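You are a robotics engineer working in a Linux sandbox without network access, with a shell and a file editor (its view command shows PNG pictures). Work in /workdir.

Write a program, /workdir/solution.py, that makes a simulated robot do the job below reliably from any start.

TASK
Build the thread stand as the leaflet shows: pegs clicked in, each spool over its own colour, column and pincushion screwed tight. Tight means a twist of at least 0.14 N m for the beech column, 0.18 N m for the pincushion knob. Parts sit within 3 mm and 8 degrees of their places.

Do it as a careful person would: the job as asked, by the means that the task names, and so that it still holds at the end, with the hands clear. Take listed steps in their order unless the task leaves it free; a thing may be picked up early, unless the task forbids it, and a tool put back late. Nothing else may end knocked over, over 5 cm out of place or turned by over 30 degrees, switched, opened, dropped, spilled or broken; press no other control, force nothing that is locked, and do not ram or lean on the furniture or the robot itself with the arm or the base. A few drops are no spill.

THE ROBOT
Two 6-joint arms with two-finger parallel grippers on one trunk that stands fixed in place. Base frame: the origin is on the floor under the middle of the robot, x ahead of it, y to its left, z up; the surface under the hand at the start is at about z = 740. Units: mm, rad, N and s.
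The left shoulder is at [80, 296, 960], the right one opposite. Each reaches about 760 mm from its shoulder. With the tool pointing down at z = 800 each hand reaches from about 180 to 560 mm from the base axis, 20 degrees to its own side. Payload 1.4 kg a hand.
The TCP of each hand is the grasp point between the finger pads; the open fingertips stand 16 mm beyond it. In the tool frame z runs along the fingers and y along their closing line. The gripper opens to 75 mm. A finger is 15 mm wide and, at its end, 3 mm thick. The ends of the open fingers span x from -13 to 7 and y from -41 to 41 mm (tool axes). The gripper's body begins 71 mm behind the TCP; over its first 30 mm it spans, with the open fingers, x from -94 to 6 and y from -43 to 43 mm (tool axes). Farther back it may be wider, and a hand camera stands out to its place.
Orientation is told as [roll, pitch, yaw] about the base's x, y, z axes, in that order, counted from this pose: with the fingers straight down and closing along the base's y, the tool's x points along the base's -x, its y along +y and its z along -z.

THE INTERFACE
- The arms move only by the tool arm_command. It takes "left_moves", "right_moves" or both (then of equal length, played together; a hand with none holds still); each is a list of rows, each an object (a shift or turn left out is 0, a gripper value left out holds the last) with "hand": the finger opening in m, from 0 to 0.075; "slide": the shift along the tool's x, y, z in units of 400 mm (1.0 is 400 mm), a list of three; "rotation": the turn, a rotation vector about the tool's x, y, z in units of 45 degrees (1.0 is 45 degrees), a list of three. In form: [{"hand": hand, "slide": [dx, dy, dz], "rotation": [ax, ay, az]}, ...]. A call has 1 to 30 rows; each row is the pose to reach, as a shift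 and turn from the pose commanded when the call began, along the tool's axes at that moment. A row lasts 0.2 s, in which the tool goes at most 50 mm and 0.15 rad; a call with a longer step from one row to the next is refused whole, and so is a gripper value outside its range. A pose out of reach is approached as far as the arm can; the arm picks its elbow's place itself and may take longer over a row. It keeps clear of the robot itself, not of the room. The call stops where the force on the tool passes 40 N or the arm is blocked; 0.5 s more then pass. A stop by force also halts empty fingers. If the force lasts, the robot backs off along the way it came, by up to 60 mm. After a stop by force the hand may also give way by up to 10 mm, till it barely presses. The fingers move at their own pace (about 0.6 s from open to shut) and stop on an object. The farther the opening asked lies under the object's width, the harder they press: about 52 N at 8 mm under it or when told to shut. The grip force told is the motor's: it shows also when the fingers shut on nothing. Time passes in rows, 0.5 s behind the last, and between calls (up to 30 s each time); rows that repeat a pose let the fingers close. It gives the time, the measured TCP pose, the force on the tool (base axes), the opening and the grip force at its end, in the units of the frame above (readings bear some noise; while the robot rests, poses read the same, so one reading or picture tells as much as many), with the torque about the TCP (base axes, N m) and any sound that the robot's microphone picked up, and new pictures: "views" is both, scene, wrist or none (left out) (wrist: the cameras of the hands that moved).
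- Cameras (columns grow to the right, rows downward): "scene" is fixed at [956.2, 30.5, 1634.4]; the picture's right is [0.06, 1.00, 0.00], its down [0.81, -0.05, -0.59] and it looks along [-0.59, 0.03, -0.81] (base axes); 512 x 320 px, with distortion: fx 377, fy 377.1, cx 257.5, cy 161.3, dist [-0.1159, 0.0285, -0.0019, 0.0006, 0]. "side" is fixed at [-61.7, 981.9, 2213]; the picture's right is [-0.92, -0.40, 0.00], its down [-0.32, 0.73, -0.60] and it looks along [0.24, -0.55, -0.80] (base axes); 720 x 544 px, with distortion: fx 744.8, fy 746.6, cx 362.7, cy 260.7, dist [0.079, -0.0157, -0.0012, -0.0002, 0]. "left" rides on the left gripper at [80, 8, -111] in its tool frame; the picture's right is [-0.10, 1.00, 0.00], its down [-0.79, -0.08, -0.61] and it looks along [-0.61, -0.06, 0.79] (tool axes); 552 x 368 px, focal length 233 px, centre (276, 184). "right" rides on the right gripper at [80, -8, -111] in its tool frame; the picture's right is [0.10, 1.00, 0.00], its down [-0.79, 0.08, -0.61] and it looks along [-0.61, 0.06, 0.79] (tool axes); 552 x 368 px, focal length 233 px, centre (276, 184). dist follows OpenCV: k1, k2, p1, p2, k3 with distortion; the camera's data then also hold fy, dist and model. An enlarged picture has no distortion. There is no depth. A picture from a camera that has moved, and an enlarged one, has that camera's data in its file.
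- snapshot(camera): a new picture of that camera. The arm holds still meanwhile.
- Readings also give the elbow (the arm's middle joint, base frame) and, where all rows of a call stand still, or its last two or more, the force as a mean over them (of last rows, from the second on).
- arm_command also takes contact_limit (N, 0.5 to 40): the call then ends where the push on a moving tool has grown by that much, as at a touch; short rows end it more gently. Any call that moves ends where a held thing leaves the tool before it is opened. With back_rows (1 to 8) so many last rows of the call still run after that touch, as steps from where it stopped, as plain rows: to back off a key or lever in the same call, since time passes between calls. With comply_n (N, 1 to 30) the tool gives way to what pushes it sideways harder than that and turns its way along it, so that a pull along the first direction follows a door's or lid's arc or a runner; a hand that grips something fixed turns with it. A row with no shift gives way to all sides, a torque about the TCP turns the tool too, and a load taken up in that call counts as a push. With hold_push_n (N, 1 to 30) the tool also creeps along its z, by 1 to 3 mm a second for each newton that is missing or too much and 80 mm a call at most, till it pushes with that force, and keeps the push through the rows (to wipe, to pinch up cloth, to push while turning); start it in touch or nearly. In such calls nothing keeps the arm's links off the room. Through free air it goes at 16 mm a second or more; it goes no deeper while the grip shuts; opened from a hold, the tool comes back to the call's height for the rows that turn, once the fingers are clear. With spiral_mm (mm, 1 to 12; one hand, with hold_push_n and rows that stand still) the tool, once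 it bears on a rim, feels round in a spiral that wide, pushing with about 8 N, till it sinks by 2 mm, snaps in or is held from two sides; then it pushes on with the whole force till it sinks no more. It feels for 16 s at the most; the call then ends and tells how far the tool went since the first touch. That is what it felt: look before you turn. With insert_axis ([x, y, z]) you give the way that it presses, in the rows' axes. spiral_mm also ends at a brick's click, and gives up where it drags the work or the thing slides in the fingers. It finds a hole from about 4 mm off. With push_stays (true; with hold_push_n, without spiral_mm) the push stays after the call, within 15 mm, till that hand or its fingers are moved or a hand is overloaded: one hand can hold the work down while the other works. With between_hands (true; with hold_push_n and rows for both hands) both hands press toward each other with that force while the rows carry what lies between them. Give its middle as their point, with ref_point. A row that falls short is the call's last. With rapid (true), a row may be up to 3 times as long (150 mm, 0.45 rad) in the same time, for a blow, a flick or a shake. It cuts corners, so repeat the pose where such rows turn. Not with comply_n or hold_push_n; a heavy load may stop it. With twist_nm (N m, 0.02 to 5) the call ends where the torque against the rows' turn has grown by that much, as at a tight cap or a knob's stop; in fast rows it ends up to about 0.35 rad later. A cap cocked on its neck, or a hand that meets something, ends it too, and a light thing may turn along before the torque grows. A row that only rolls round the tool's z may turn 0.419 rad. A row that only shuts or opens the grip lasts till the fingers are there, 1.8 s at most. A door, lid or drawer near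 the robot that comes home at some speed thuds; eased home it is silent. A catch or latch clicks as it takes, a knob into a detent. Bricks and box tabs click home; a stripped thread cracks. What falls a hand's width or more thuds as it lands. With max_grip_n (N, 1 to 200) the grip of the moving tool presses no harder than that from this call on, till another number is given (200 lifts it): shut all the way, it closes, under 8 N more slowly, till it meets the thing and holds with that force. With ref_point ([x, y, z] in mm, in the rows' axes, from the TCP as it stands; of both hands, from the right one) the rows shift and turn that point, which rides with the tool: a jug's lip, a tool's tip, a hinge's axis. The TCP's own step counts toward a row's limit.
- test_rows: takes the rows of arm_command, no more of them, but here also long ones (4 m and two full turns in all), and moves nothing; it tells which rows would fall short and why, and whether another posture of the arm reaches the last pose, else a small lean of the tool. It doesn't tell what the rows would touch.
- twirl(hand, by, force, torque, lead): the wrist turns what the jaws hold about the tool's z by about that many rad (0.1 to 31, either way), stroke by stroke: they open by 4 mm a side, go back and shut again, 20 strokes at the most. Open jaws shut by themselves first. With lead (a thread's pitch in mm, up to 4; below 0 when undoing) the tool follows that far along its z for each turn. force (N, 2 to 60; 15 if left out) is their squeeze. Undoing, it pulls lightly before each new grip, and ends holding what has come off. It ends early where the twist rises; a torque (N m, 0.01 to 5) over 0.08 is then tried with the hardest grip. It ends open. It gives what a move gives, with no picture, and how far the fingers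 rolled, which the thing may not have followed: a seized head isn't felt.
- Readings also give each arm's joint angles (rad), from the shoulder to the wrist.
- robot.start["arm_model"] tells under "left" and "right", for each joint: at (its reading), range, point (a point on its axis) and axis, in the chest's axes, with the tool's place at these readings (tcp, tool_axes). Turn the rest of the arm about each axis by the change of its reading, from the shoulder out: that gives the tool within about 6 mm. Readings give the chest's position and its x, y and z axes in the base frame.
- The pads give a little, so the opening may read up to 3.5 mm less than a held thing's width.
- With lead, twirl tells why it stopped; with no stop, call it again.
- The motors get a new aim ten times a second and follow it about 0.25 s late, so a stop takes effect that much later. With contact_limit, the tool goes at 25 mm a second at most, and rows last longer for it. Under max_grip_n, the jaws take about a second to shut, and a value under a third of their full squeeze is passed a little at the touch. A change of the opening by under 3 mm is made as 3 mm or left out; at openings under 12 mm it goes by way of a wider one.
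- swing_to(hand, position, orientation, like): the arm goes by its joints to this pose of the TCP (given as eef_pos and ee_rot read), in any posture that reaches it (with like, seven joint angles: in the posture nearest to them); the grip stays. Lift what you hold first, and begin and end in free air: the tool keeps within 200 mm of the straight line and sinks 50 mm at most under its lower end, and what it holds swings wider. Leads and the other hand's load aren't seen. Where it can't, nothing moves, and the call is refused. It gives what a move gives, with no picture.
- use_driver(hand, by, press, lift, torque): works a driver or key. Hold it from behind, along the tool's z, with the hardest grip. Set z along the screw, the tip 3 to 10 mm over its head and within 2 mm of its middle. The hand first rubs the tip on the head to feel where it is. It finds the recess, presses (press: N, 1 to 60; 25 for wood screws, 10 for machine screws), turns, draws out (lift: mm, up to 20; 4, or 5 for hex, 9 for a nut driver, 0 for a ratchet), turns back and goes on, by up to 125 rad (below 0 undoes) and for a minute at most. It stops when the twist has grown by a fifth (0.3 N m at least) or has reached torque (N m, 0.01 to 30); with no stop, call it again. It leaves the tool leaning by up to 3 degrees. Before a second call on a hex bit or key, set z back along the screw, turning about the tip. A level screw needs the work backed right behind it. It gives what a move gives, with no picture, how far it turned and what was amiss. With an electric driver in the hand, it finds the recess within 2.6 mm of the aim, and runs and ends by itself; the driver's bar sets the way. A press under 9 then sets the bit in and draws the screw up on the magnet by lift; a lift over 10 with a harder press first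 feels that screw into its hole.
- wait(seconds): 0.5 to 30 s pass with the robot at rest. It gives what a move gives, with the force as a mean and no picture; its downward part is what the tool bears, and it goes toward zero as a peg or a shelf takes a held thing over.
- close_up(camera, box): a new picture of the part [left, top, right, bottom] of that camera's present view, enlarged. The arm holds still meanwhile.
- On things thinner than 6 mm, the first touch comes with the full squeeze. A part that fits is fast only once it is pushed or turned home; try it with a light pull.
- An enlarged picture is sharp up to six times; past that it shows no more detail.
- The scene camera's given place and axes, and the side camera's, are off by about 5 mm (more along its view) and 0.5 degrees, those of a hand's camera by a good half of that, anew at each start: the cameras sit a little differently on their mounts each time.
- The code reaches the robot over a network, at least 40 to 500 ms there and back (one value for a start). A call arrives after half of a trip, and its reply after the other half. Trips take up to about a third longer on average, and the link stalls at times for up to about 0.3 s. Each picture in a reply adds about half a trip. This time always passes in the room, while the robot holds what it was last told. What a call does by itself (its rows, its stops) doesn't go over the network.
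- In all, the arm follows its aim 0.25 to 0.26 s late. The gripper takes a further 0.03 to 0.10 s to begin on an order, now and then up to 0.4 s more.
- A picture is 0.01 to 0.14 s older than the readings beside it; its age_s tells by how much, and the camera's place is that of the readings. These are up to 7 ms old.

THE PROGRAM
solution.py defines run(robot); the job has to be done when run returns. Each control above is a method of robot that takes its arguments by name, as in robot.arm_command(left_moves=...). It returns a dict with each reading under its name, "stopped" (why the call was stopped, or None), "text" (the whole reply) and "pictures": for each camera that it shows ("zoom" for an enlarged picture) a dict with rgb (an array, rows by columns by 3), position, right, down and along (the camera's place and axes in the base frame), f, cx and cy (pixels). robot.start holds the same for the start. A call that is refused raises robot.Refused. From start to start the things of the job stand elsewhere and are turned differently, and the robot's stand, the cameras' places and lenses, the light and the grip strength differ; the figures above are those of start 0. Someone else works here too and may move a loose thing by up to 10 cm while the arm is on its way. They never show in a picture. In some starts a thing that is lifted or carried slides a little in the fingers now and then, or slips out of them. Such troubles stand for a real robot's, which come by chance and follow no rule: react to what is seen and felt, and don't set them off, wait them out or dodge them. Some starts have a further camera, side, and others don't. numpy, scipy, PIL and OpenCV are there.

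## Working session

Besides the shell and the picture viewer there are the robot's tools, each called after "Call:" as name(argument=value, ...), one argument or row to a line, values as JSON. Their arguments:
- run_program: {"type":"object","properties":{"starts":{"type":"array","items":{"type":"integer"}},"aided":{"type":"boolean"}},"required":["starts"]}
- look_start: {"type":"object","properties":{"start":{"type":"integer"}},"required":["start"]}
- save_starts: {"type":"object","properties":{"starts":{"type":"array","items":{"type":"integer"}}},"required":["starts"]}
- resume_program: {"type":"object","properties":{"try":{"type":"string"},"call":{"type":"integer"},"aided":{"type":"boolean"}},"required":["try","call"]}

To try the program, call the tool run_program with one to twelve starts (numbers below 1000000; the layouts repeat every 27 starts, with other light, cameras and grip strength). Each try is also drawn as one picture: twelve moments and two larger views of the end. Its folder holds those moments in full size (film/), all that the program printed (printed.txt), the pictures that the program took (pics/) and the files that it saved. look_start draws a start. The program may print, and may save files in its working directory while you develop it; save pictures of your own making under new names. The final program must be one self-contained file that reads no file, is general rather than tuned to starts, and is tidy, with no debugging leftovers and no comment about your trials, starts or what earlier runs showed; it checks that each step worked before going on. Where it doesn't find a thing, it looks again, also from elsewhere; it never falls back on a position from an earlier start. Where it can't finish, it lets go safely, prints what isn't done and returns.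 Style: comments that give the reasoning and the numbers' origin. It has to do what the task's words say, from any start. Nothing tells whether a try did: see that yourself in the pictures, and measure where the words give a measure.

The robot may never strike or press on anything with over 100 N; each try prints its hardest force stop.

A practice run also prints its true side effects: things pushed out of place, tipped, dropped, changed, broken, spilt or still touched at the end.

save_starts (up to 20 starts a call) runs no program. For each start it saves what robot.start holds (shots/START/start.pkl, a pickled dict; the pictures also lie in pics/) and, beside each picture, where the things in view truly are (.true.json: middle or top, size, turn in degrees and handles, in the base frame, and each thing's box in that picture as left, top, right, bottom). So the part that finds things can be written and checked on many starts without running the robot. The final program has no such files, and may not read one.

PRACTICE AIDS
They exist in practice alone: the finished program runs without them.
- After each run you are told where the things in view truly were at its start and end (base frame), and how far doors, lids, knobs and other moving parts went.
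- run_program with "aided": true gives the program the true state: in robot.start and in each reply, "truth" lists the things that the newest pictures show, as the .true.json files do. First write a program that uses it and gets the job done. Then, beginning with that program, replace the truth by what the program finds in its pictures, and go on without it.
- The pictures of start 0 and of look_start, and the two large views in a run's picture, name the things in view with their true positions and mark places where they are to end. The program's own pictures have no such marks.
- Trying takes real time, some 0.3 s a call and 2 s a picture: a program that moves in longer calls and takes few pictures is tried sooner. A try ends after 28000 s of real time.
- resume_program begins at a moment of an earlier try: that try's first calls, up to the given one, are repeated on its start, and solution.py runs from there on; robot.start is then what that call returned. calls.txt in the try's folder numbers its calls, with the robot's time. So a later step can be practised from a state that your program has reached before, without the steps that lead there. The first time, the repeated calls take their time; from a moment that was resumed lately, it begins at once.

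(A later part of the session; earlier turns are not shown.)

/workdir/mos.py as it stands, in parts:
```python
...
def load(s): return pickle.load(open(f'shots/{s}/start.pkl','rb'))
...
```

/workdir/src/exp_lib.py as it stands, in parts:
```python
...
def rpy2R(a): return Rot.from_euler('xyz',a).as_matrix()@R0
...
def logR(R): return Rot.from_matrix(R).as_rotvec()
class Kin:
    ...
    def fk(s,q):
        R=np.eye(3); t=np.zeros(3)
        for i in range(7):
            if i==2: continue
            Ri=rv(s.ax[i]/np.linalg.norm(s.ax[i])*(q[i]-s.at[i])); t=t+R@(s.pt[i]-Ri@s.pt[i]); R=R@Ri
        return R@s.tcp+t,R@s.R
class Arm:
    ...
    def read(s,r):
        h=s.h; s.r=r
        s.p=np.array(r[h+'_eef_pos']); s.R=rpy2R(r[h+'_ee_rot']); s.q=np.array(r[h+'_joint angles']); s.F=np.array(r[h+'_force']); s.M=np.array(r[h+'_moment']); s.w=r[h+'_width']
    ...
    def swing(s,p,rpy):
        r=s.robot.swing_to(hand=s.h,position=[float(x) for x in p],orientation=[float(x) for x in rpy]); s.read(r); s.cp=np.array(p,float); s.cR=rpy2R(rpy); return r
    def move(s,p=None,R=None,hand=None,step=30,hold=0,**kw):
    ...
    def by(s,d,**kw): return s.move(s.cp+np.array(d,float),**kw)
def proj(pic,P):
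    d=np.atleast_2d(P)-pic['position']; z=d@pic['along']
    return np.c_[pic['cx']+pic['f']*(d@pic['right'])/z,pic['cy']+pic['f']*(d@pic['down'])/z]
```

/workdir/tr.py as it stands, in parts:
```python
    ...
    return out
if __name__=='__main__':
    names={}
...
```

```bash
cd /workdir; cut -c1-210 runs/004_start9/printed.txt | head -60; ls runs/004_start9/pics | grep png
```

```text
start t 0.0 p [287.9 276.9 987.8] p-cmd [0. 0. 0.] rot-cmd [0. 0. 0.] fk-p [0.  0.2 0.2] F [-0.4  0.5  0.4] M [ 0.05 -0.03 -0.01] w 75.1 q [ 0.094 -0.009  0.     1.801  1.337  1.585  0.089] None
swing t 1.2 p [317.4 119.2 879.5] p-cmd [-12.6   6.2  -0.5] rot-cmd [1.6 1.9 0.9] fk-p [-0.1 -0.1  0.6] F [-6.3  3.6 -0.6] M [0.13 0.08 0.1 ] w 75.1 q [0.611 0.431 0.    1.71  1.044 1.574 0.026] None
clock: 1.2
left_eef_pos: [317.4, 119.2, 879.5]
left_ee_rot: [0.005, 0.044, -0.585]
left_force: [-6.3, 3.6, -0.6]
left_moment: [0.13, 0.08, 0.1]
left_width: 75.1
left_grip_force: 0.2
left_joint angles: [0.611, 0.431, 0.0, 1.71, 1.044, 1.574, 0.026]
left_elbow: [166.9, 225.0, 1200.0]
right_eef_pos: [301.5, -387.2, 956.6]
right_ee_rot: [0.005, 0.028, -0.019]
right_force: [0.1, -0.2, -0.3]
right_moment: [-0.02, 0.01, 0.0]
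right_width: 75.1
right_grip_force: 0.0
right_joint angles: [-0.297, 0.133, 0.0, 1.782, 1.257, 1.574, -0.278]
right_elbow: [112.1, -315.8, 1221.9]
chest position: [0.0, 0.1, 960.1]
chest axes: [[1.0, -0.0001, 0.0], [0.0001, 1.0, -0.0001], [0.0, 0.0001, 1.0]]
uv [266.37910237 107.70031292]
down t 2.7 p [325.7 112.9 829. ] p-cmd [-4.3 -0.1  9. ] rot-cmd [0.6 0.6 0.6] fk-p [-0.  -0.3  0.3] F [-0.3 -1.9  2.6] M [0.1  0.09 0.09] w 75.1 q [0.613 0.518 0.    1.791 0.846 1.574 0.023] None
clock: 2.7
left_eef_pos: [325.7, 112.9, 829.0]
left_ee_rot: [0.003, 0.014, -0.59]
left_force: [-0.3, -1.9, 2.6]
left_moment: [0.1, 0.09, 0.09]
left_width: 75.1
left_grip_force: 0.1
left_joint angles: [0.613, 0.518, 0.0, 1.791, 0.846, 1.574, 0.023]
left_elbow: [184.1, 212.8, 1189.3]
right_eef_pos: [301.6, -387.1, 956.6]
right_ee_rot: [0.005, 0.028, -0.019]
right_force: [0.3, -0.1, 0.6]
right_moment: [-0.02, 0.05, -0.04]
right_width: 75.1
right_grip_force: 0.0
right_joint angles: [-0.297, 0.133, 0.0, 1.782, 1.257, 1.574, -0.278]
right_elbow: [112.1, -315.8, 1221.9]
left joints allow a turn about the tool's z of: [2.094, -2.094]
chest position: [0.0, 0.1, 960.1]
chest axes: [[1.0, 0.0, 0.0], [0.0, 1.0, 0.0], [0.0, 0.0, 1.0]]
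uv [262.88245916 112.0857147 ]
(1, 0, 0) t 4.0 p [330.  109.9 827.8] p-cmd [-1.  -3.1  7.8] rot-cmd [-0.1 -0.4  0.5] fk-p [ 0.1 -0.2  0.5] F [-1.6 -0.4  3.3] M [0.09 0.12 0.05] w 75.1 q [0.613 0.518 0.    1.791 0.824 1.574 0.019] None
(1, 0, 0) t 4.8 p [330.  110.  827.8] p-cmd [-2.  -3.   7.8] rot-cmd [-0.  -0.5  0.4] fk-p [ 0.1 -0.3  0.5] F [-3.3 -1.   3.3] M [0.12 0.09 0.07] w 75.1 q [0.613 0.518 0.    1.791 0.824 1.574 0.019] None
(1, 0, 0) t 5.7 p [330.4 110.7 827.8] p-cmd [-2.6 -2.3  7.8] rot-cmd [-0.  -0.5  0.5] fk-p [ 0.3  0.3 -0.1] F [-4.8  0.8  3.5] M [0.1  0.1  0.11] w 75.1 q [0.609 0.52  0.    1.791 0.824 1.574 0.017] None
(2, 0, 0) t 6.6 p [330.5 112.  826.4] p-cmd [-4.5 -1.   6.4] rot-cmd [ 0.1 -0.2  0.5] fk-p [ 0.2 -0.1  0.1] F [-5.   1.7  1.8] M [0.07 0.06 0.11] w 75.1 q [0.607 0.524 0.    1.791 0.824 1.574 0.016] None
(-1, 0, 0) t 7.5 p [330.4 111.9 826.5] p-cmd [-3.6 -1.1  6.5] rot-cmd [ 0.1 -0.2  0.5] fk-p [-0.1  0.3  0.1] F [-3.9  0.7  1.6] M [0.06 0.07 0.09] w 75.1 q [0.607 0.524 0.    1.791 0.826 1.574 0.016] None
(-1, 0, 0) t 8.3 p [330.5 111.8 826.5] p-cmd [-2.5 -1.2  6.5] rot-cmd [ 0.1 -0.3  0.5] fk-p [ 0.2  0.1 -0. ] F [-2.5  0.   2.1] M [0.12 0.08 0.08] w 75.1 q [0.607 0.524 0.    1.791 0.824 1.574 0.016] None
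(-2, 0, 0) t 9.3 p [330.6 111.6 826.5] p-cmd [-0.4 -1.4  6.5] rot-cmd [ 0.1 -0.3  0.5] fk-p [ 0.1  0.3 -0. ] F [-0.3 -2.   4.1] M [0.08 0.11 0.08] w 75.1 q [0.607 0.524 0.    1.791 0.824 1.574 0.016] None
(-4, 0, 0) t 10.1 p [327.2 112.5 824.1] p-cmd [ 0.2 -0.5  4.1] rot-cmd [0.3 0.1 0.3] fk-p [0.1 0.1 0. ] F [ 2.8 -2.2  1.4] M [0.1  0.1  0.05] w 75.1 q [0.611 0.524 0.    1.803 0.819 1.574 0.016] None
(0, 1, 0) t 11.0 p [327.8 113.3 823.7] p-cmd [ 0.8 -0.7  3.7] rot-cmd [0.3 0.1 0.4] fk-p [-0.2 -0.  -0.3] F [ 2.9 -2.2  2.2] M [0.11 0.11 0.02] w 75.1 q [0.609 0.524 0.    1.806 0.815 1.574 0.016] None
(0, 1, 0) t 11.9 p [326.4 114.4 822.6] p-cmd [-0.6 -0.6  2.6] rot-cmd [0.4 0.2 0.5] fk-p [ 0.1  0.4 -0.3] F [ 2.9 -3.3  1.9] M [0.13 0.13 0.08] w 75.1 q [0.607 0.524 0.    1.812 0.813 1.574 0.016] None
(0, 2, 0) t 12.7 p [324.2 116.1 821.1] p-cmd [-2.8 -0.9  1.1] rot-cmd [0.6 0.6 0.5] fk-p [-0.2  0.5  0.1] F [ 2.7 -3.9  1.1] M [0.1  0.11 0.09] w 75.1 q [0.607 0.522 0.    1.822 0.812 1.574 0.016] None
(0, -1, 0) t 13.6 p [324.2 116.  821. ] p-cmd [-2.8  0.   1. ] rot-cmd [0.6 0.6 0.5] fk-p [-0.2  0.6  0.2] F [ 1.4 -2.2  1.7] M [0.1  0.1  0.05] w 75.1 q [0.607 0.522 0.    1.822 0.812 1.574 0.016] None
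(0, -1, 0) t 14.5 p [324.2 116.  821. ] p-cmd [-2.8  1.   1. ] rot-cmd [0.6 0.6 0.5] fk-p [-0.2  0.6  0.2] F [ 1.8 -3.3  0.2] M [0.11 0.1  0.11] w 75.1 q [0.607 0.522 0.    1.822 0.812 1.574 0.016] None
(0, -2, 0) t 15.4 p [323.9 115.8 821. ] p-cmd [-3.1  2.8  1. ] rot-cmd [0.6 0.5 0.3] fk-p [ 0.1 -0.  -0.1] F [-0.9 -0.3 -0.1] M [0.06 0.05 0.06] w 75.1 q [0.609 0.524 0.    1.82  0.812 1.574 0.016] None
(0, -4, 0) t 16.2 p [323.  114.6 820.9] p-cmd [-4.   5.6  0.9] rot-cmd [0.7 0.6 0.2] fk-p [0.  0.2 0. ] F [-3.9  3.2  0.4] M [ 0.04  0.03 -0.02] w 75.1 q [0.613 0.524 0.    1.82  0.813 1.574 0.017] None
(0, 0, 1) t 17.1 p [323.  114.6 820.9] p-cmd [-4.   5.6 -0.1] rot-cmd [0.7 0.6 0.2] fk-p [0.  0.2 0. ] F [-4.   3.3 -0.9] M [0.08 0.02 0.03] w 75.1 q [0.613 0.524 0.    1.82  0.813 1.574 0.017] None
000_left.png
000_right.png
000_scene.png
000_side.png
002_left.png
003_zoom.png
005_left.png
006_zoom.png
038_left.png
039_zoom.png
041_left.png
042_zoom.png
046_left.png
047_zoom.png
049_right.png
050_zoom.png
```

View /workdir/runs/004_start9/film.png

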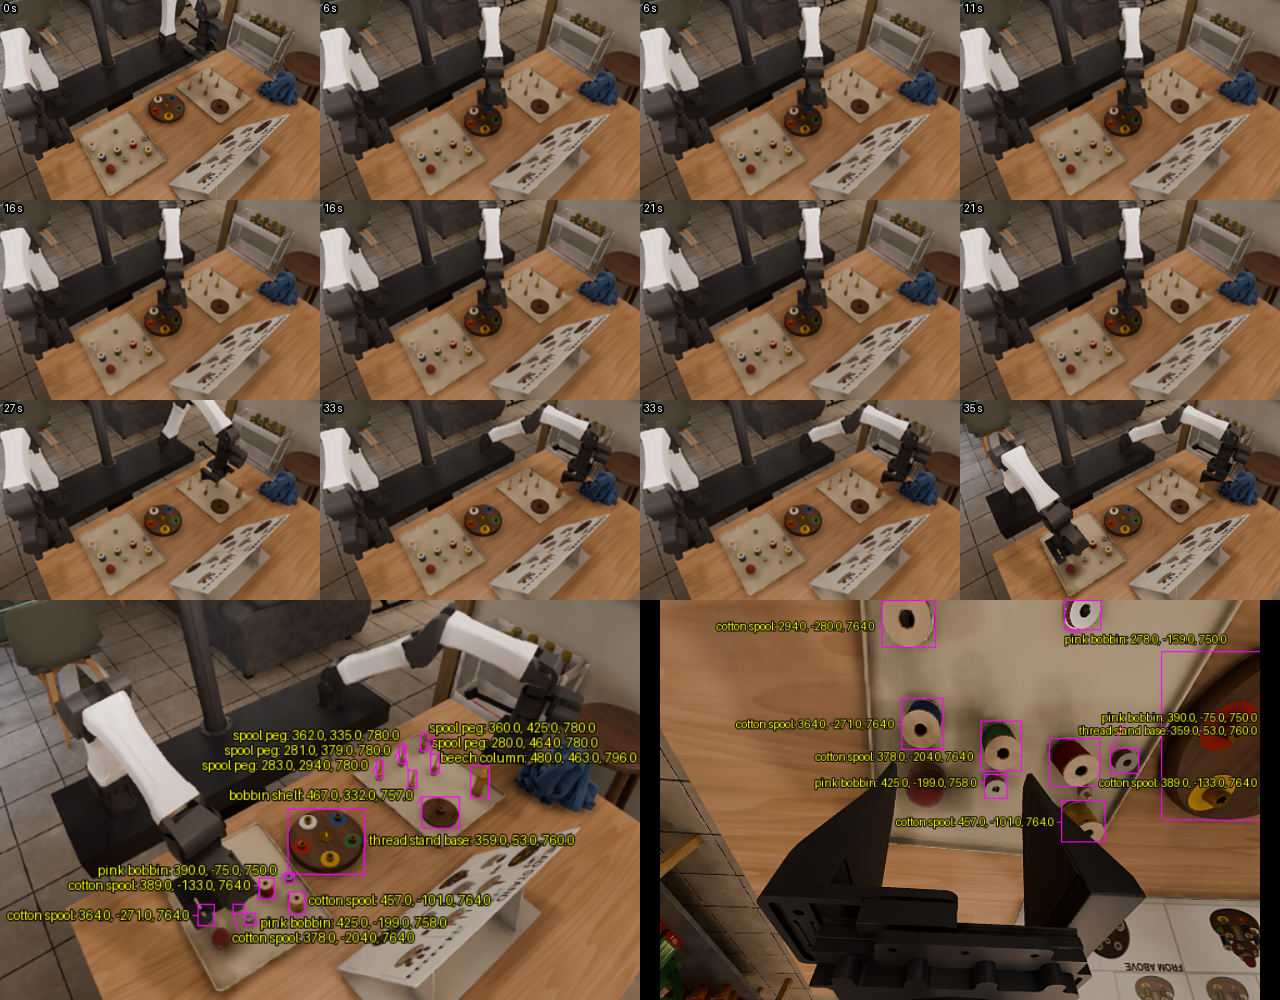

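```bash
cd /workdir; cat > tile.py <<'E'
import sys,cv2,numpy as np,glob
# tile.py out cols files...
def tile(out,cols,fs,scale=1.0):
    ims=[cv2.imread(f) if isinstance(f,str) else f for f in fs]
    h=max(i.shape[0] for i in ims); w=max(i.shape[1] for i in ims)
    T=[]
    for f,i in zip(fs,ims):
        c=np.zeros((h,w,3),np.uint8); c[:i.shape[0],:i.shape[1]]=i
        if isinstance(f,str): cv2.putText(c,f.split('/')[-1][:-4],(4,16),0,0.5,(0,255,255),1)
        T.append(c)
    while len(T)%cols: T.append(np.zeros((h,w,3),np.uint8))
    im=np.vstack([np.hstack(T[i:i+cols]) for i in range(0,len(T),cols)])
    if scale!=1: im=cv2.resize(im,None,fx=scale,fy=scale,interpolation=cv2.INTER_AREA)
    cv2.imwrite(out,im)
if __name__=='__main__': tile(sys.argv[1],int(sys.argv[2]),sys.argv[3:])
E
P=runs/004_start9/pics; python3 tile.py v/a.png 3 $P/002_left.png $P/003_zoom.png $P/006_zoom.png $P/039_zoom.png $P/042_zoom.png $P/047_zoom.png; cat $P/039_zoom.json
```

```text
{"position": [280.9, 343.7, 965.3], "right": [0.0891, 0.9958, 0.0173], "down": [0.7835, -0.0808, 0.6162], "along": [0.6151, -0.0414, -0.7873], "f": 857.6, "cx": 294.4, "cy": 397.4, "age_s": 0.026}
```

View /workdir/v/a.png

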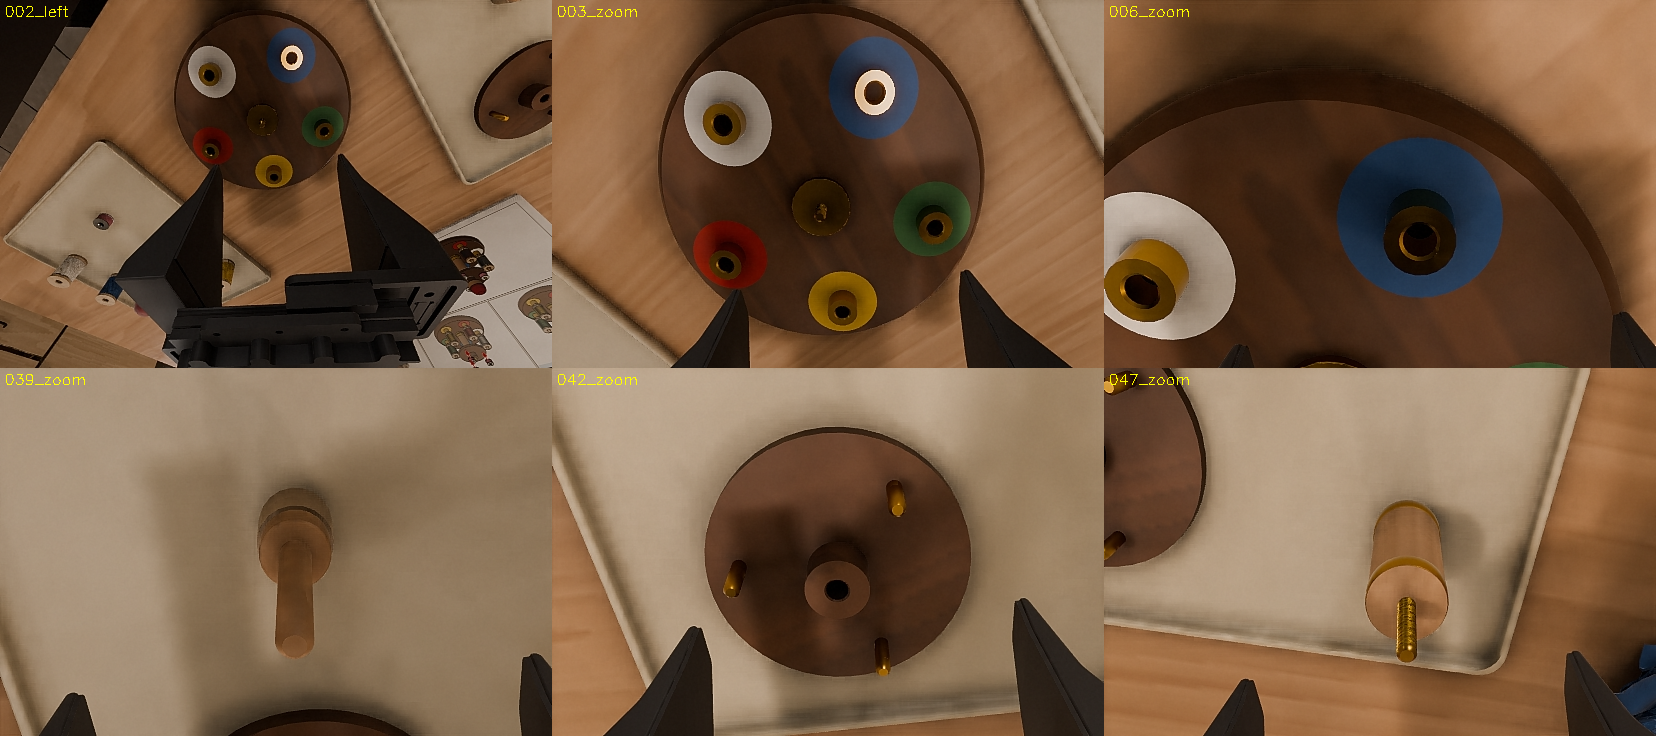

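```bash
cd /workdir; cat >> src/exp_lib.py <<'E'
J6=[0,1,3,4,5,6]
def jac(k,q):
    p,R=k.fk(q); J=np.zeros((6,7))
    for i in J6:
        d=np.array(q,float); d[i]+=1e-5; p2,R2=k.fk(d); J[:3,i]=(p2-p)/1e-5; J[3:,i]=logR(R2@R.T)/1e-5
    return J[:,J6]
def ik(k,p,R,q0):
    q=np.array(q0,float)
    for _ in range(30):
        p1,R1=k.fk(q); e=np.r_[p-p1,logR(R@R1.T)]
        if np.abs(e[:3]).max()<1e-3 and np.abs(e[3:]).max()<1e-6: break
        d=np.linalg.solve(jac(k,q),e); d*=min(1,0.3/np.abs(d).max()); q[J6]+=d
    return q
E
cat > src/e2.py <<'E'
def run(robot):
    L=Arm(robot,'left'); log=[]
    def rec(tag):
        qc=ik(L.kin,L.cp,L.cR,L.q); qm=ik(L.kin,L.p,L.R,L.q); J=jac(L.kin,qm)
        tau=J[:3].T@L.F/1000+J[3:].T@L.M
        log.append(dict(tag=tag,t=L.r['clock'],qc=qc,qm=qm,q=L.q,tau=tau,p=L.p,cp=L.cp))
    L.swing([420,150,900],[0,0,-0.4]); rec('swing')
    for i in range(4):
        L.read(robot.wait(seconds=1.0)); rec('wait')
    for i in range(3):
        L.move(); rec('still')
    q0=ik(L.kin,L.cp,L.cR,L.q)
    def goq(q,tag,**kw):
        p,R=L.kin.fk(q); L.move(p,R,**kw); rec(tag)
    for j in J6:
        q=q0.copy()
        s=0.004 if j<4 else 0.008
        for d in [s]*10+[-s]*16+[s]*6:
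            q[j]+=d; goq(q,f'j{j}')
    for d in [(0,0,40),(0,0,-40),(40,0,0),(-40,0,0),(0,40,0),(0,-40,0)]:
        L.by(d); rec(str(d))
        L.read(robot.wait(seconds=1.0)); rec('wait')
        L.read(robot.wait(seconds=3.0)); rec('wait')
        L.move(); rec('still')
        L.move(hold=10); rec('still10')
    pickle.dump(log,open('log.pkl','wb'))
E
cat src/exp_lib.py src/e2.py > solution.py
```

```text
(no output)
```

Call:
run_program(
  starts=[0],
)

```text
start 0: the program ran to its end; ended at 226 s after 230 calls; force stops 0; side effects: none; picture: runs/005_start0/film.png
truly, at the start (base frame, mm): thread stand base middle [443.0, 81.0, 760.0], turned 92.0 degrees; cotton spool middle [465.0, -230.0, 764.0], turned 163.0 degrees; cotton spool middle [432.0, -152.0, 764.0], turned 121.0 degrees; cotton spool middle [553.0, -238.0, 764.0], turned 16.0 degrees; cotton spool middle [560.0, -296.0, 764.0], turned -127.0 degrees; cotton spool middle [348.0, -185.0, 764.0], turned 80.0 degrees; bobbin shelf middle [536.0, 305.0, 757.0], turned -68.0 degrees; pink bobbin middle [386.0, -108.0, 758.0], turned -173.0 degrees; pink bobbin middle [416.0, -326.0, 750.0], turned -180.0 degrees; pink bobbin middle [334.0, -301.0, 750.0], turned -86.0 degrees; beech column middle [547.0, 435.0, 796.0], turned -88.0 degrees; spool peg middle [347.0, 435.0, 780.0], turned -88.0 degrees; spool peg middle [349.0, 350.0, 780.0], turned -88.0 degrees; spool peg middle [352.0, 265.0, 780.0], turned -88.0 degrees; spool peg middle [428.0, 397.0, 780.0], turned -88.0 degrees; spool peg middle [431.0, 307.0, 780.0], turned -88.0 degrees
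truly, at the end (base frame, mm): thread stand base middle [443.0, 81.0, 760.0], turned 92.0 degrees; cotton spool middle [465.0, -230.0, 764.0], turned 163.0 degrees; cotton spool middle [432.0, -152.0, 764.0], turned 121.0 degrees; cotton spool middle [553.0, -238.0, 764.0], turned 16.0 degrees; cotton spool middle [560.0, -296.0, 764.0], turned -127.0 degrees; cotton spool middle [348.0, -185.0, 764.0], turned 80.0 degrees; bobbin shelf middle [536.0, 305.0, 757.0], turned -68.0 degrees; pink bobbin middle [386.0, -108.0, 758.0], turned -173.0 degrees; pink bobbin middle [416.0, -326.0, 750.0], turned -180.0 degrees; pink bobbin middle [334.0, -301.0, 750.0], turned -86.0 degrees; beech column middle [547.0, 435.0, 796.0], turned -88.0 degrees; spool peg middle [347.0, 435.0, 780.0], turned -88.0 degrees; spool peg middle [349.0, 350.0, 780.0], turned -88.0 degrees; spool peg middle [352.0, 265.0, 780.0], turned -88.0 degrees; spool peg middle [428.0, 397.0, 780.0], turned -88.0 degrees; spool peg middle [431.0, 307.0, 780.0], turned -88.0 degrees
```

```bash
cd /workdir; python3 -c "import matplotlib; print(matplotlib.__version__)"; python3 - <<'E'
import pickle,numpy as np
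np.set_printoptions(linewidth=200,suppress=True,precision=1)
log=pickle.load(open('runs/005_start0/log.pkl','rb'))
J6=[0,1,3,4,5,6]
for l in log:
    if l['tag'][0]!='j': print(f"{l['tag']:12s}",l['t'],((l['qc']-l['qm'])[J6]*1000),(l['tau']*100).round(0),(l['p']-l['cp']))
for n,j in enumerate(J6):
    S=[l for l in log if l['tag']==f'j{j}']
    q0=S[-1]['qc'][j]
    print('joint',j)
    print(' cmd',np.array([(l['qc'][j]-q0)*1000 for l in S]).round().astype(int))
    print(' mea',np.array([(l['qm'][j]-q0)*1000 for l in S]).round().astype(int))
    print(' tau',np.array([l['tau'][n]*100 for l in S]).round().astype(int))
E
```

```text
swing        1.2 [  2.1  12.1 -24.9 -19.1   7.7 -24.9] [  7. 174. 367. 265.  -7.  10.] [-10.3   2.6   0.3]
wait         2.8 [ -0.2  12.6 -19.  -16.5   7.2 -15.2] [ 10. 122. 263. 197. -15.  14.] [-8.4  1.4  1.5]
wait         4.4 [ -0.2  12.6 -19.  -16.5   7.2 -15.2] [ 11. 130. 281. 212. -12.   9.] [-8.4  1.4  1.5]
wait         6.0 [ -0.2  12.6 -19.  -16.5   7.2 -15.2] [ 11. 130. 284. 214. -11.  12.] [-8.4  1.4  1.5]
wait         7.6 [ -0.2  12.6 -19.  -16.5   7.2 -15.2] [-12. 119. 272. 207.  -4.   7.] [-8.4  1.4  1.5]
still        8.4 [ -0.2  12.6 -19.  -16.5   7.2 -15.2] [ -2. 106. 277. 221.  -6.   7.] [-8.4  1.4  1.5]
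still        9.2 [ -0.2  12.6 -19.  -16.5   7.2 -15.2] [-39. 112. 250. 190.   9.   2.] [-8.4  1.4  1.5]
still        10.0 [ -0.2  12.6 -19.  -16.5   7.2 -15.2] [-29. 135. 290. 214.   7.   4.] [-8.4  1.4  1.5]
(0, 0, 40)   168.4 [  6.  -26.9 -23.7  31.3  16.6  14. ] [  5. 189. 120. -13.  -5. -11.] [  1.2  -0.3 -16.3]
wait         170.0 [  5.5 -27.8 -21.7  11.2  16.3  13.4] [-39. 178. 143.  17.  12. -12.] [ -2.9   1.2 -15.2]
wait         173.7 [  5.5 -27.8 -21.7  11.2  16.3  13.4] [ 18. 191. 142.   8. -15.  -8.] [ -2.9   1.2 -15.2]
still        174.5 [  5.5 -27.8 -21.7  11.2  16.3  13.4] [ -3. 197. 152.  16.  -4.  -9.] [ -2.9   1.2 -15.2]
still10      177.3 [  5.5 -27.8 -21.7  11.2  16.3  13.4] [-11. 175. 145.  21.  -4.  -9.] [ -2.9   1.2 -15.2]
(0, 0, -40)  178.3 [  5.1 -17.5  16.2 -36.   16.3  13.1] [ -40.  -96. -251. -189.   12.  -15.] [-5.   1.9 -1.4]
wait         179.9 [  4.9 -16.6  14.8 -19.5  16.6  12.9] [   3.  -97. -256. -194.   -9.  -11.] [-1.7  0.4 -2.2]
wait         183.5 [  4.9 -16.6  14.8 -19.5  16.6  12.9] [ -62. -143. -284. -192.   21.  -18.] [-1.7  0.4 -2.2]
still        184.3 [  4.9 -16.6  14.8 -19.5  16.6  12.9] [  -4. -108. -285. -217.   -6.   -8.] [-1.7  0.4 -2.2]
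still10      187.1 [  4.9 -16.6  14.8 -19.5  16.6  12.9] [  -5.  -95. -270. -211.   -2.  -10.] [-1.7  0.4 -2.2]
(40, 0, 0)   188.1 [ -3.8  28.1 -19.9  30.4  16.9 -12.8] [  6. 257. 463. 367. -20.  11.] [ 2.2 -6.2  6.1]
wait         189.7 [ -4.1  27.6 -22.8  15.8  15.5 -13.1] [ 35. 199. 448. 389. -21.  12.] [-1.7 -4.6  5.8]
wait         193.3 [ -4.1  27.6 -22.8  15.8  15.5 -13.1] [ 20. 271. 480. 375. -17.  11.] [-1.7 -4.6  5.8]
still        194.1 [ -4.1  27.6 -22.8  15.8  15.5 -13.1] [ 22. 253. 465. 371. -16.  10.] [-1.7 -4.6  5.8]
still10      196.9 [ -4.1  27.6 -22.8  15.8  15.5 -13.1] [  2. 267. 492. 391. -10.  13.] [-1.7 -4.6  5.8]
(-40, 0, 0)  198.0 [  3.1 -36.2  36.7 -46.9  17.2  13.1] [  -7. -130. -376. -303.   -3.   -9.] [-3.8  0.4 -3.6]
wait         199.6 [  3.1 -29.2  29.  -31.1  16.5  11.1] [ -39. -152. -395. -306.    9.  -15.] [-1.8 -0.4 -3.4]
wait         203.2 [  3.1 -29.2  29.  -31.1  16.5  11.1] [ -10. -109. -347. -285.   -2.  -14.] [-1.8 -0.4 -3.4]
still        204.0 [  3.1 -29.2  29.  -31.1  16.5  11.1] [ -63. -120. -374. -307.   18.  -16.] [-1.8 -0.4 -3.4]
still10      206.8 [  3.1 -29.2  29.  -31.1  16.5  11.1] [   7. -140. -386. -304.  -11.   -8.] [-1.8 -0.4 -3.4]
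(0, 40, 0)   207.8 [ -3.1 -42.7  36.5 -33.   15.4 -24.2] [  23. -103. -378. -309.  -26.   11.] [-2.  -4.4 -6.3]
wait         209.4 [ -2.9 -43.2  34.4 -27.4  14.3 -15.9] [  26. -100. -360. -293.  -23.   13.] [-1.1 -4.  -7.2]
wait         213.0 [ -2.9 -43.2  34.4 -27.4  14.3 -15.9] [  25. -148. -425. -324.  -14.    6.] [-1.1 -4.  -7.2]
still        213.8 [ -2.9 -43.2  34.4 -27.4  14.3 -15.9] [  29.  -85. -378. -319.  -25.   12.] [-1.1 -4.  -7.2]
still10      216.6 [ -2.9 -43.2  34.4 -27.4  14.3 -15.9] [  -9. -113. -366. -289.   -6.    4.] [-1.1 -4.  -7.2]
(0, -40, 0)  217.6 [ 3.7 14.5 -8.1  4.2 16.3 20.7] [ -1. 171. 350. 242.  -0. -15.] [-0.4 -0.2  3.5]
wait         219.2 [ 2.7 14.1 -8.6  5.3 16.2 12.7] [ 39. 146. 332. 241. -21.  -7.] [-0.6 -0.9  3.2]
wait         222.8 [ 2.7 14.1 -8.6  5.3 16.2 12.7] [-48. 158. 343. 245.  16. -11.] [-0.6 -0.9  3.2]
still        223.6 [ 2.7 14.1 -8.6  5.3 16.2 12.7] [-26. 193. 374. 251.  11. -15.] [-0.6 -0.9  3.2]
still10      226.4 [ 2.7 14.1 -8.6  5.3 16.2 12.7] [-29. 165. 342. 239.   8. -15.] [-0.6 -0.9  3.2]
joint 0
 cmd [  4   8  12  16  20  24  28  32  36  40  36  32  28  24  20  16  12   8   4   0  -4  -8 -12 -16 -20 -24 -20 -16 -12  -8  -4   0]
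 mea [  1   1   7   9  12  17  20  23  27  30  30  30  27  26  24  24  20  13  10   8   7   0  -2  -6 -12 -19 -19 -19 -16 -14 -14  -8]
 tau [-27 -28 -59 -30  -2 -12 -44 -58 -18 -47 -26 -32  -1  18   7  29  71  74  26  34  16  39  58  43   5  32  51  10 -18 -25 -60 -70]
joint 1
 cmd [  4   8  12  16  20  24  28  32  36  40  36  32  28  24  20  16  12   8   4   0  -4  -8 -12 -16 -20 -24 -20 -16 -12  -8  -4   0]
 mea [-14 -13 -13 -12 -11  -3  -3   5   7  20  22  22  22  20  20  20  20  19  20  21  18  18  18  18  18  18  18  17  17  17  17  17]
 tau [ 23  76  90 103  55  85   1 106  68 157 178 109  89  18  60 126 116 118 114 160  88  56  35   0 115 114  72  10  72   3  -6 -10]
joint 3
 cmd [  4   8  12  16  20  24  28  32  36  40  36  32  28  24  20  16  12   8   4   0  -4  -8 -12 -16 -20 -24 -20 -16 -12  -8  -4   0]
 mea [ 6  2  7  4 10 11 23 20 33 33 31 32 32 31 31 30 30 26 16 17 13  6  4  3  2  0  0  1  2 -1  0  0]
 tau [-173 -122 -216 -288 -307 -300 -270 -327 -306 -196  -96  -48   34  -21  -19  193  108  199  197   77  224  151  199  212  194  174  169   16 -161    4 -176 -118]
joint 4
 cmd [  8  16  24  32  40  48  56  64  72  80  72  64  56  48  40  32  24  16   8   0  -8 -16 -24 -32 -40 -48 -40 -32 -24 -16  -8   0]
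 mea [  6   7   6   8  19  32  41  44  53  57  60  60  57  58  58  54  55  50  39  24  20   6   4  -8 -17 -19 -20 -19 -19 -20 -15 -12]
 tau [ -94 -103 -176 -185 -133 -108 -115 -146 -140 -131  -81 -123  -91   29  -10   -9  139  101   62  -43  -17  -56   17  -23 -111   16  -61  -56  -75 -129  -36  -74]
joint 5
 cmd [  8  16  24  32  40  48  56  64  72  80  72  64  56  48  40  32  24  16   8   0  -8 -16 -24 -32 -40 -48 -40 -32 -24 -16  -8   0]
 mea [ -7  -2   5  12  17  26  33  46  50  56  61  61  59  57  57  51  45  39  29  21  14   5  -4 -11 -19 -26 -28 -26 -26 -24 -23 -17]
 tau [  2   4  -1  -6 -16   0  12  -1   4 -10  18  -2  12   7  11  48  31  16  46  22  30  25  40  29  10  31  25  28   2   1  -6  -9]
joint 6
 cmd [  8  16  24  32  40  48  56  64  72  80  72  64  56  48  40  32  24  16   8   0  -8 -16 -24 -32 -40 -48 -40 -32 -24 -16  -8   0]
 mea [  9   8   9  15  22  29  37  46  56  63  64  63  62  61  54  46  37  28  20  13   6  -3 -12 -20 -24 -33 -33 -32 -30 -30 -23 -16]
 tau [  8 -10 -11 -14  -8 -13  -8 -13 -12 -11  -8  -4  -4   6   9   7  13  11  10   6   9  10  10  15   6   4  14   3  -1  -8 -10 -16]Traceback (most recent call last):
  File "<string>", line 1, in <module>
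    import matplotlib; print(matplotlib.__version__)
    ^^^^^^^^^^^^^^^^^
ModuleNotFoundError: No module named 'matplotlib'
```

```bash
cd /workdir; cat >> src/exp_lib.py <<'E'
def cam_of(A):
    st=A.robot.start; p0=np.array(st[A.h+'_eef_pos']); Rs=rpy2R(st[A.h+'_ee_rot']); c=st['pictures'][A.h]
    T=A.R@Rs.T
    return dict(position=A.p+T@(c['position']-p0),right=T@c['right'],down=T@c['down'],along=T@c['along'],f=c['f'],cx=c['cx'],cy=c['cy'])
def zoom(A,P,rad):
    c=cam_of(A); u=proj(c,P)[0]; half=min(184,max(31,rad*c['f']/((np.array(P)-c['position'])@c['along'])))
    x=np.clip(u[0],half*1.5,552-half*1.5); y=np.clip(u[1],half,368-half)
    r=A.robot.close_up(camera=A.h,box=[int(x-half*1.5),int(y-half),int(x+half*1.5),int(y+half)])
    return r['pictures']['zoom']
def things(robot,name): return [np.array(t['centre']) for t in robot.start['truth'] if name in t['name']]
E
cat > src/e3.py <<'E'
def run(robot):
    rng=np.random.default_rng(1); log=[]
    B=things(robot,'base')[0]
    for h,sy in (('left',300),('right',-300)):
        A=Arm(robot,h)
        hd=np.arctan2(B[1]-sy,B[0]-60)
        if h=='left':
            O=Arm(robot,'right'); O.swing([250,-420,960],[0,0,0])
        A.swing([B[0],B[1],930],[0,0,hd])
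        n=0
        while n<22:
            yaw=hd+rng.uniform(-1.3,1.3); pitch=-max(0,rng.uniform(-0.2,0.45)); z=rng.uniform(850,960)
            R=rpy2R([rng.uniform(-0.1,0.1),pitch,yaw])
            # put the base about 15 deg off the tool axis toward the picture middle
            d=R@np.array([-0.3,rng.uniform(-0.15,0.15),1]); camoff=R@np.array([80,0,-111])
            t=(760-z-camoff[2])/d[2]; p=np.array([B[0],B[1],760])-d*t-camoff
            q=ik(A.kin,p,R,A.q); p1,_=A.kin.fk(q)
            if np.linalg.norm(p1-p)>1 or (q[J6]<A.kin.rng[J6,0]+0.05).any() or (q[J6]>A.kin.rng[J6,1]-0.05).any() or q[3]<0.6 or p[0]<260: continue
            qprev=A.q.copy()
            A.move(p,R,hold=3); n+=1
            pic=zoom(A,[B[0],B[1],760],115)
            log.append(dict(h=h,pic=pic,p=A.p,R=A.R,q=A.q,qprev=qprev,cp=A.cp,cR=A.cR,F=A.F,M=A.M))
        A.swing([250,1.4*sy,960],[0,0,0])
    pickle.dump(dict(log=log,B=B,truth=robot.start['truth'],model=robot.start['arm_model'],start={k:v for k,v in robot.start.items()}),open('log.pkl','wb'))
E
cat src/exp_lib.py src/e3.py > solution.py
```

```text
(no output)
```

Call:
run_program(
  starts=[7,12,23],
  aided=true,
)

```text
start 7: the program crashed; ended at 67 s after 48 calls; force stops 0; side effects: none; picture: runs/006_start7/film.png
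truly, at the start (base frame, mm): thread stand base middle [364.0, 42.0, 760.0], turned 162.0 degrees; cotton spool middle [316.0, -182.0, 764.0], turned -92.0 degrees; cotton spool middle [458.0, -153.0, 764.0], turned -91.0 degrees; cotton spool middle [350.0, -324.0, 764.0], turned -23.0 degrees; cotton spool middle [294.0, -315.0, 764.0], turned 133.0 degrees; cotton spool middle [253.0, -208.0, 764.0], turned 100.0 degrees; bobbin shelf middle [456.0, 309.0, 757.0], turned -72.0 degrees; pink bobbin middle [445.0, -111.0, 750.0], turned -19.0 degrees; pink bobbin middle [376.0, -271.0, 750.0], turned 136.0 degrees; pink bobbin middle [308.0, -251.0, 750.0], turned -13.0 degrees; beech column middle [475.0, 438.0, 796.0], turned -92.0 degrees; spool peg middle [276.0, 450.0, 780.0], turned -92.0 degrees; spool peg middle [273.0, 365.0, 780.0], turned -92.0 degrees; spool peg middle [269.0, 280.0, 780.0], turned -92.0 degrees; spool peg middle [354.0, 407.0, 780.0], turned -92.0 degrees; spool peg middle [351.0, 317.0, 780.0], turned -92.0 degrees
truly, at the end (base frame, mm): thread stand base middle [364.0, 42.0, 760.0], turned 162.0 degrees; cotton spool middle [316.0, -182.0, 764.0], turned -92.0 degrees; cotton spool middle [458.0, -153.0, 764.0], turned -91.0 degrees; cotton spool middle [350.0, -324.0, 764.0], turned -23.0 degrees; cotton spool middle [294.0, -315.0, 764.0], turned 133.0 degrees; cotton spool middle [253.0, -208.0, 764.0], turned 100.0 degrees; bobbin shelf middle [456.0, 309.0, 757.0], turned -72.0 degrees; pink bobbin middle [445.0, -111.0, 750.0], turned -19.0 degrees; pink bobbin middle [376.0, -271.0, 750.0], turned 136.0 degrees; pink bobbin middle [308.0, -251.0, 750.0], turned -13.0 degrees; beech column middle [475.0, 438.0,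 796.0], turned -92.0 degrees; spool peg middle [276.0, 450.0, 780.0], turned -92.0 degrees; spool peg middle [273.0, 365.0, 780.0], turned -92.0 degrees; spool peg middle [269.0, 280.0, 780.0], turned -92.0 degrees; spool peg middle [354.0, 407.0, 780.0], turned -92.0 degrees; spool peg middle [351.0, 317.0, 780.0], turned -92.0 degrees
Traceback (most recent call last):
  File "solution.py", line 75, in run
    A.swing([B[0],B[1],930],[0,0,hd])
    ~~~~~~~^^^^^^^^^^^^^^^^^^^^^^^^^^
  File "solution.py", line 29, in swing
    r=s.robot.swing_to(hand=s.h,position=[float(x) for x in p],orientation=[float(x) for x in rpy]); s.read(r); s.cp=np.array(p,float); s.cR=rpy2R(rpy); return r
Refused: it found no way there; nothing moved

start 12: the program ran to its end; ended at 151 s after 93 calls; force stops 0; side effects: none; picture: runs/006_start12/film.png
truly, at the start (base frame, mm): thread stand base middle [321.0, -3.0, 760.0], turned -36.0 degrees; cotton spool middle [280.0, -239.0, 764.0], turned -87.0 degrees; cotton spool middle [325.0, -196.0, 764.0], turned -28.0 degrees; cotton spool middle [380.0, -353.0, 764.0], turned -167.0 degrees; cotton spool middle [471.0, -300.0, 764.0], turned -60.0 degrees; cotton spool middle [319.0, -359.0, 764.0], turned 41.0 degrees; bobbin shelf middle [479.0, 259.0, 757.0], turned -70.0 degrees; pink bobbin middle [209.0, -212.0, 750.0], turned 175.0 degrees; pink bobbin middle [339.0, -299.0, 750.0], turned -127.0 degrees; pink bobbin middle [373.0, -247.0, 750.0], turned -168.0 degrees; beech column middle [493.0, 389.0, 796.0], turned -90.0 degrees; spool peg middle [293.0, 393.0, 780.0], turned -90.0 degrees; spool peg middle [294.0, 308.0, 780.0], turned -90.0 degrees; spool peg middle [294.0, 223.0, 780.0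], turned -90.0 degrees; spool peg middle [373.0, 353.0, 780.0], turned -90.0 degrees; spool peg middle [374.0, 263.0, 780.0], turned -90.0 degrees
truly, at the end (base frame, mm): thread stand base middle [321.0, -3.0, 760.0], turned -36.0 degrees; cotton spool middle [280.0, -239.0, 764.0], turned -87.0 degrees; cotton spool middle [325.0, -196.0, 764.0], turned -28.0 degrees; cotton spool middle [380.0, -353.0, 764.0], turned -167.0 degrees; cotton spool middle [471.0, -300.0, 764.0], turned -60.0 degrees; cotton spool middle [319.0, -359.0, 764.0], turned 41.0 degrees; bobbin shelf middle [479.0, 259.0, 757.0], turned -70.0 degrees; pink bobbin middle [209.0, -212.0, 750.0], turned 175.0 degrees; pink bobbin middle [339.0, -299.0, 750.0], turned -127.0 degrees; pink bobbin middle [373.0, -247.0, 750.0], turned -168.0 degrees; beech column middle [493.0, 389.0, 796.0], turned -90.0 degrees; spool peg middle [293.0, 393.0, 780.0], turned -90.0 degrees; spool peg middle [294.0, 308.0, 780.0], turned -90.0 degrees; spool peg middle [294.0, 223.0, 780.0], turned -90.0 degrees; spool peg middle [373.0, 353.0, 780.0], turned -90.0 degrees; spool peg middle [374.0, 263.0, 780.0], turned -90.0 degrees

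start 23: the program crashed; ended at 2 s after 2 calls; force stops 0; side effects: none; picture: runs/006_start23/film.png
truly, at the start (base frame, mm): thread stand base middle [419.0, 5.0, 760.0], turned -85.0 degrees; cotton spool middle [349.0, -245.0, 764.0], turned -86.0 degrees; cotton spool middle [243.0, -18.0, 760.0], turned 126.0 degrees; cotton spool middle [284.0, -237.0, 764.0], turned -90.0 degrees; cotton spool middle [275.0, -317.0, 764.0], turned -64.0 degrees; cotton spool middle [347.0, -292.0, 764.0], turned 96.0 degrees; bobbin shelf middle [494.0, 284.0, 757.0], turned -67.0 degrees; pink bobbin middle [495.0, -179.0, 750.0], turned -39.0 degrees; pink bobbin middle [479.0, -253.0, 750.0], turned -139.0 degrees; pink bobbin middle [403.0, -242.0, 750.0], turned -156.0 degrees; beech column middle [502.0, 415.0, 796.0], turned -87.0 degrees; spool peg middle [302.0, 409.0, 780.0], turned -87.0 degrees; spool peg middle [306.0, 325.0, 780.0], turned -87.0 degrees; spool peg middle [311.0, 240.0, 780.0], turned -87.0 degrees; spool peg middle [384.0, 374.0, 780.0], turned -87.0 degrees; spool peg middle [389.0, 284.0, 780.0], turned -87.0 degrees
truly, at the end (base frame, mm): thread stand base middle [419.0, 5.0, 760.0], turned -85.0 degrees; cotton spool middle [349.0, -245.0, 764.0], turned -86.0 degrees; cotton spool middle [243.0, -18.0, 760.0], turned 126.0 degrees; cotton spool middle [284.0, -237.0, 764.0], turned -90.0 degrees; cotton spool middle [275.0, -317.0, 764.0], turned -64.0 degrees; cotton spool middle [347.0, -292.0, 764.0], turned 96.0 degrees; bobbin shelf middle [494.0, 284.0, 757.0], turned -67.0 degrees; pink bobbin middle [495.0, -179.0, 750.0], turned -39.0 degrees; pink bobbin middle [479.0, -253.0, 750.0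], turned -139.0 degrees; pink bobbin middle [403.0, -242.0, 750.0], turned -156.0 degrees; beech column middle [502.0, 415.0, 796.0], turned -87.0 degrees; spool peg middle [302.0, 409.0, 780.0], turned -87.0 degrees; spool peg middle [306.0, 325.0, 780.0], turned -87.0 degrees; spool peg middle [311.0, 240.0, 780.0], turned -87.0 degrees; spool peg middle [384.0, 374.0, 780.0], turned -87.0 degrees; spool peg middle [389.0, 284.0, 780.0], turned -87.0 degrees
Traceback (most recent call last):
  File "solution.py", line 75, in run
    A.swing([B[0],B[1],930],[0,0,hd])
    ~~~~~~~^^^^^^^^^^^^^^^^^^^^^^^^^^
  File "solution.py", line 29, in swing
    r=s.robot.swing_to(hand=s.h,position=[float(x) for x in p],orientation=[float(x) for x in rpy]); s.read(r); s.cp=np.array(p,float); s.cR=rpy2R(rpy); return r
Refused: it found no way there; nothing moved
```

```bash
cd /workdir; ls runs; python3 tile.py v/a.png 3 $(for r in runs/*_start7 runs/*_start12 runs/*_start23; do ls $r/pics/*zoom.png | sed -n '2p;12p;30p'; done)
```

```text
003_start21
004_start9
005_start0
006_start12
006_start23
006_start7ls: cannot access 'runs/006_start23/pics/*zoom.png': No such file or directory
```

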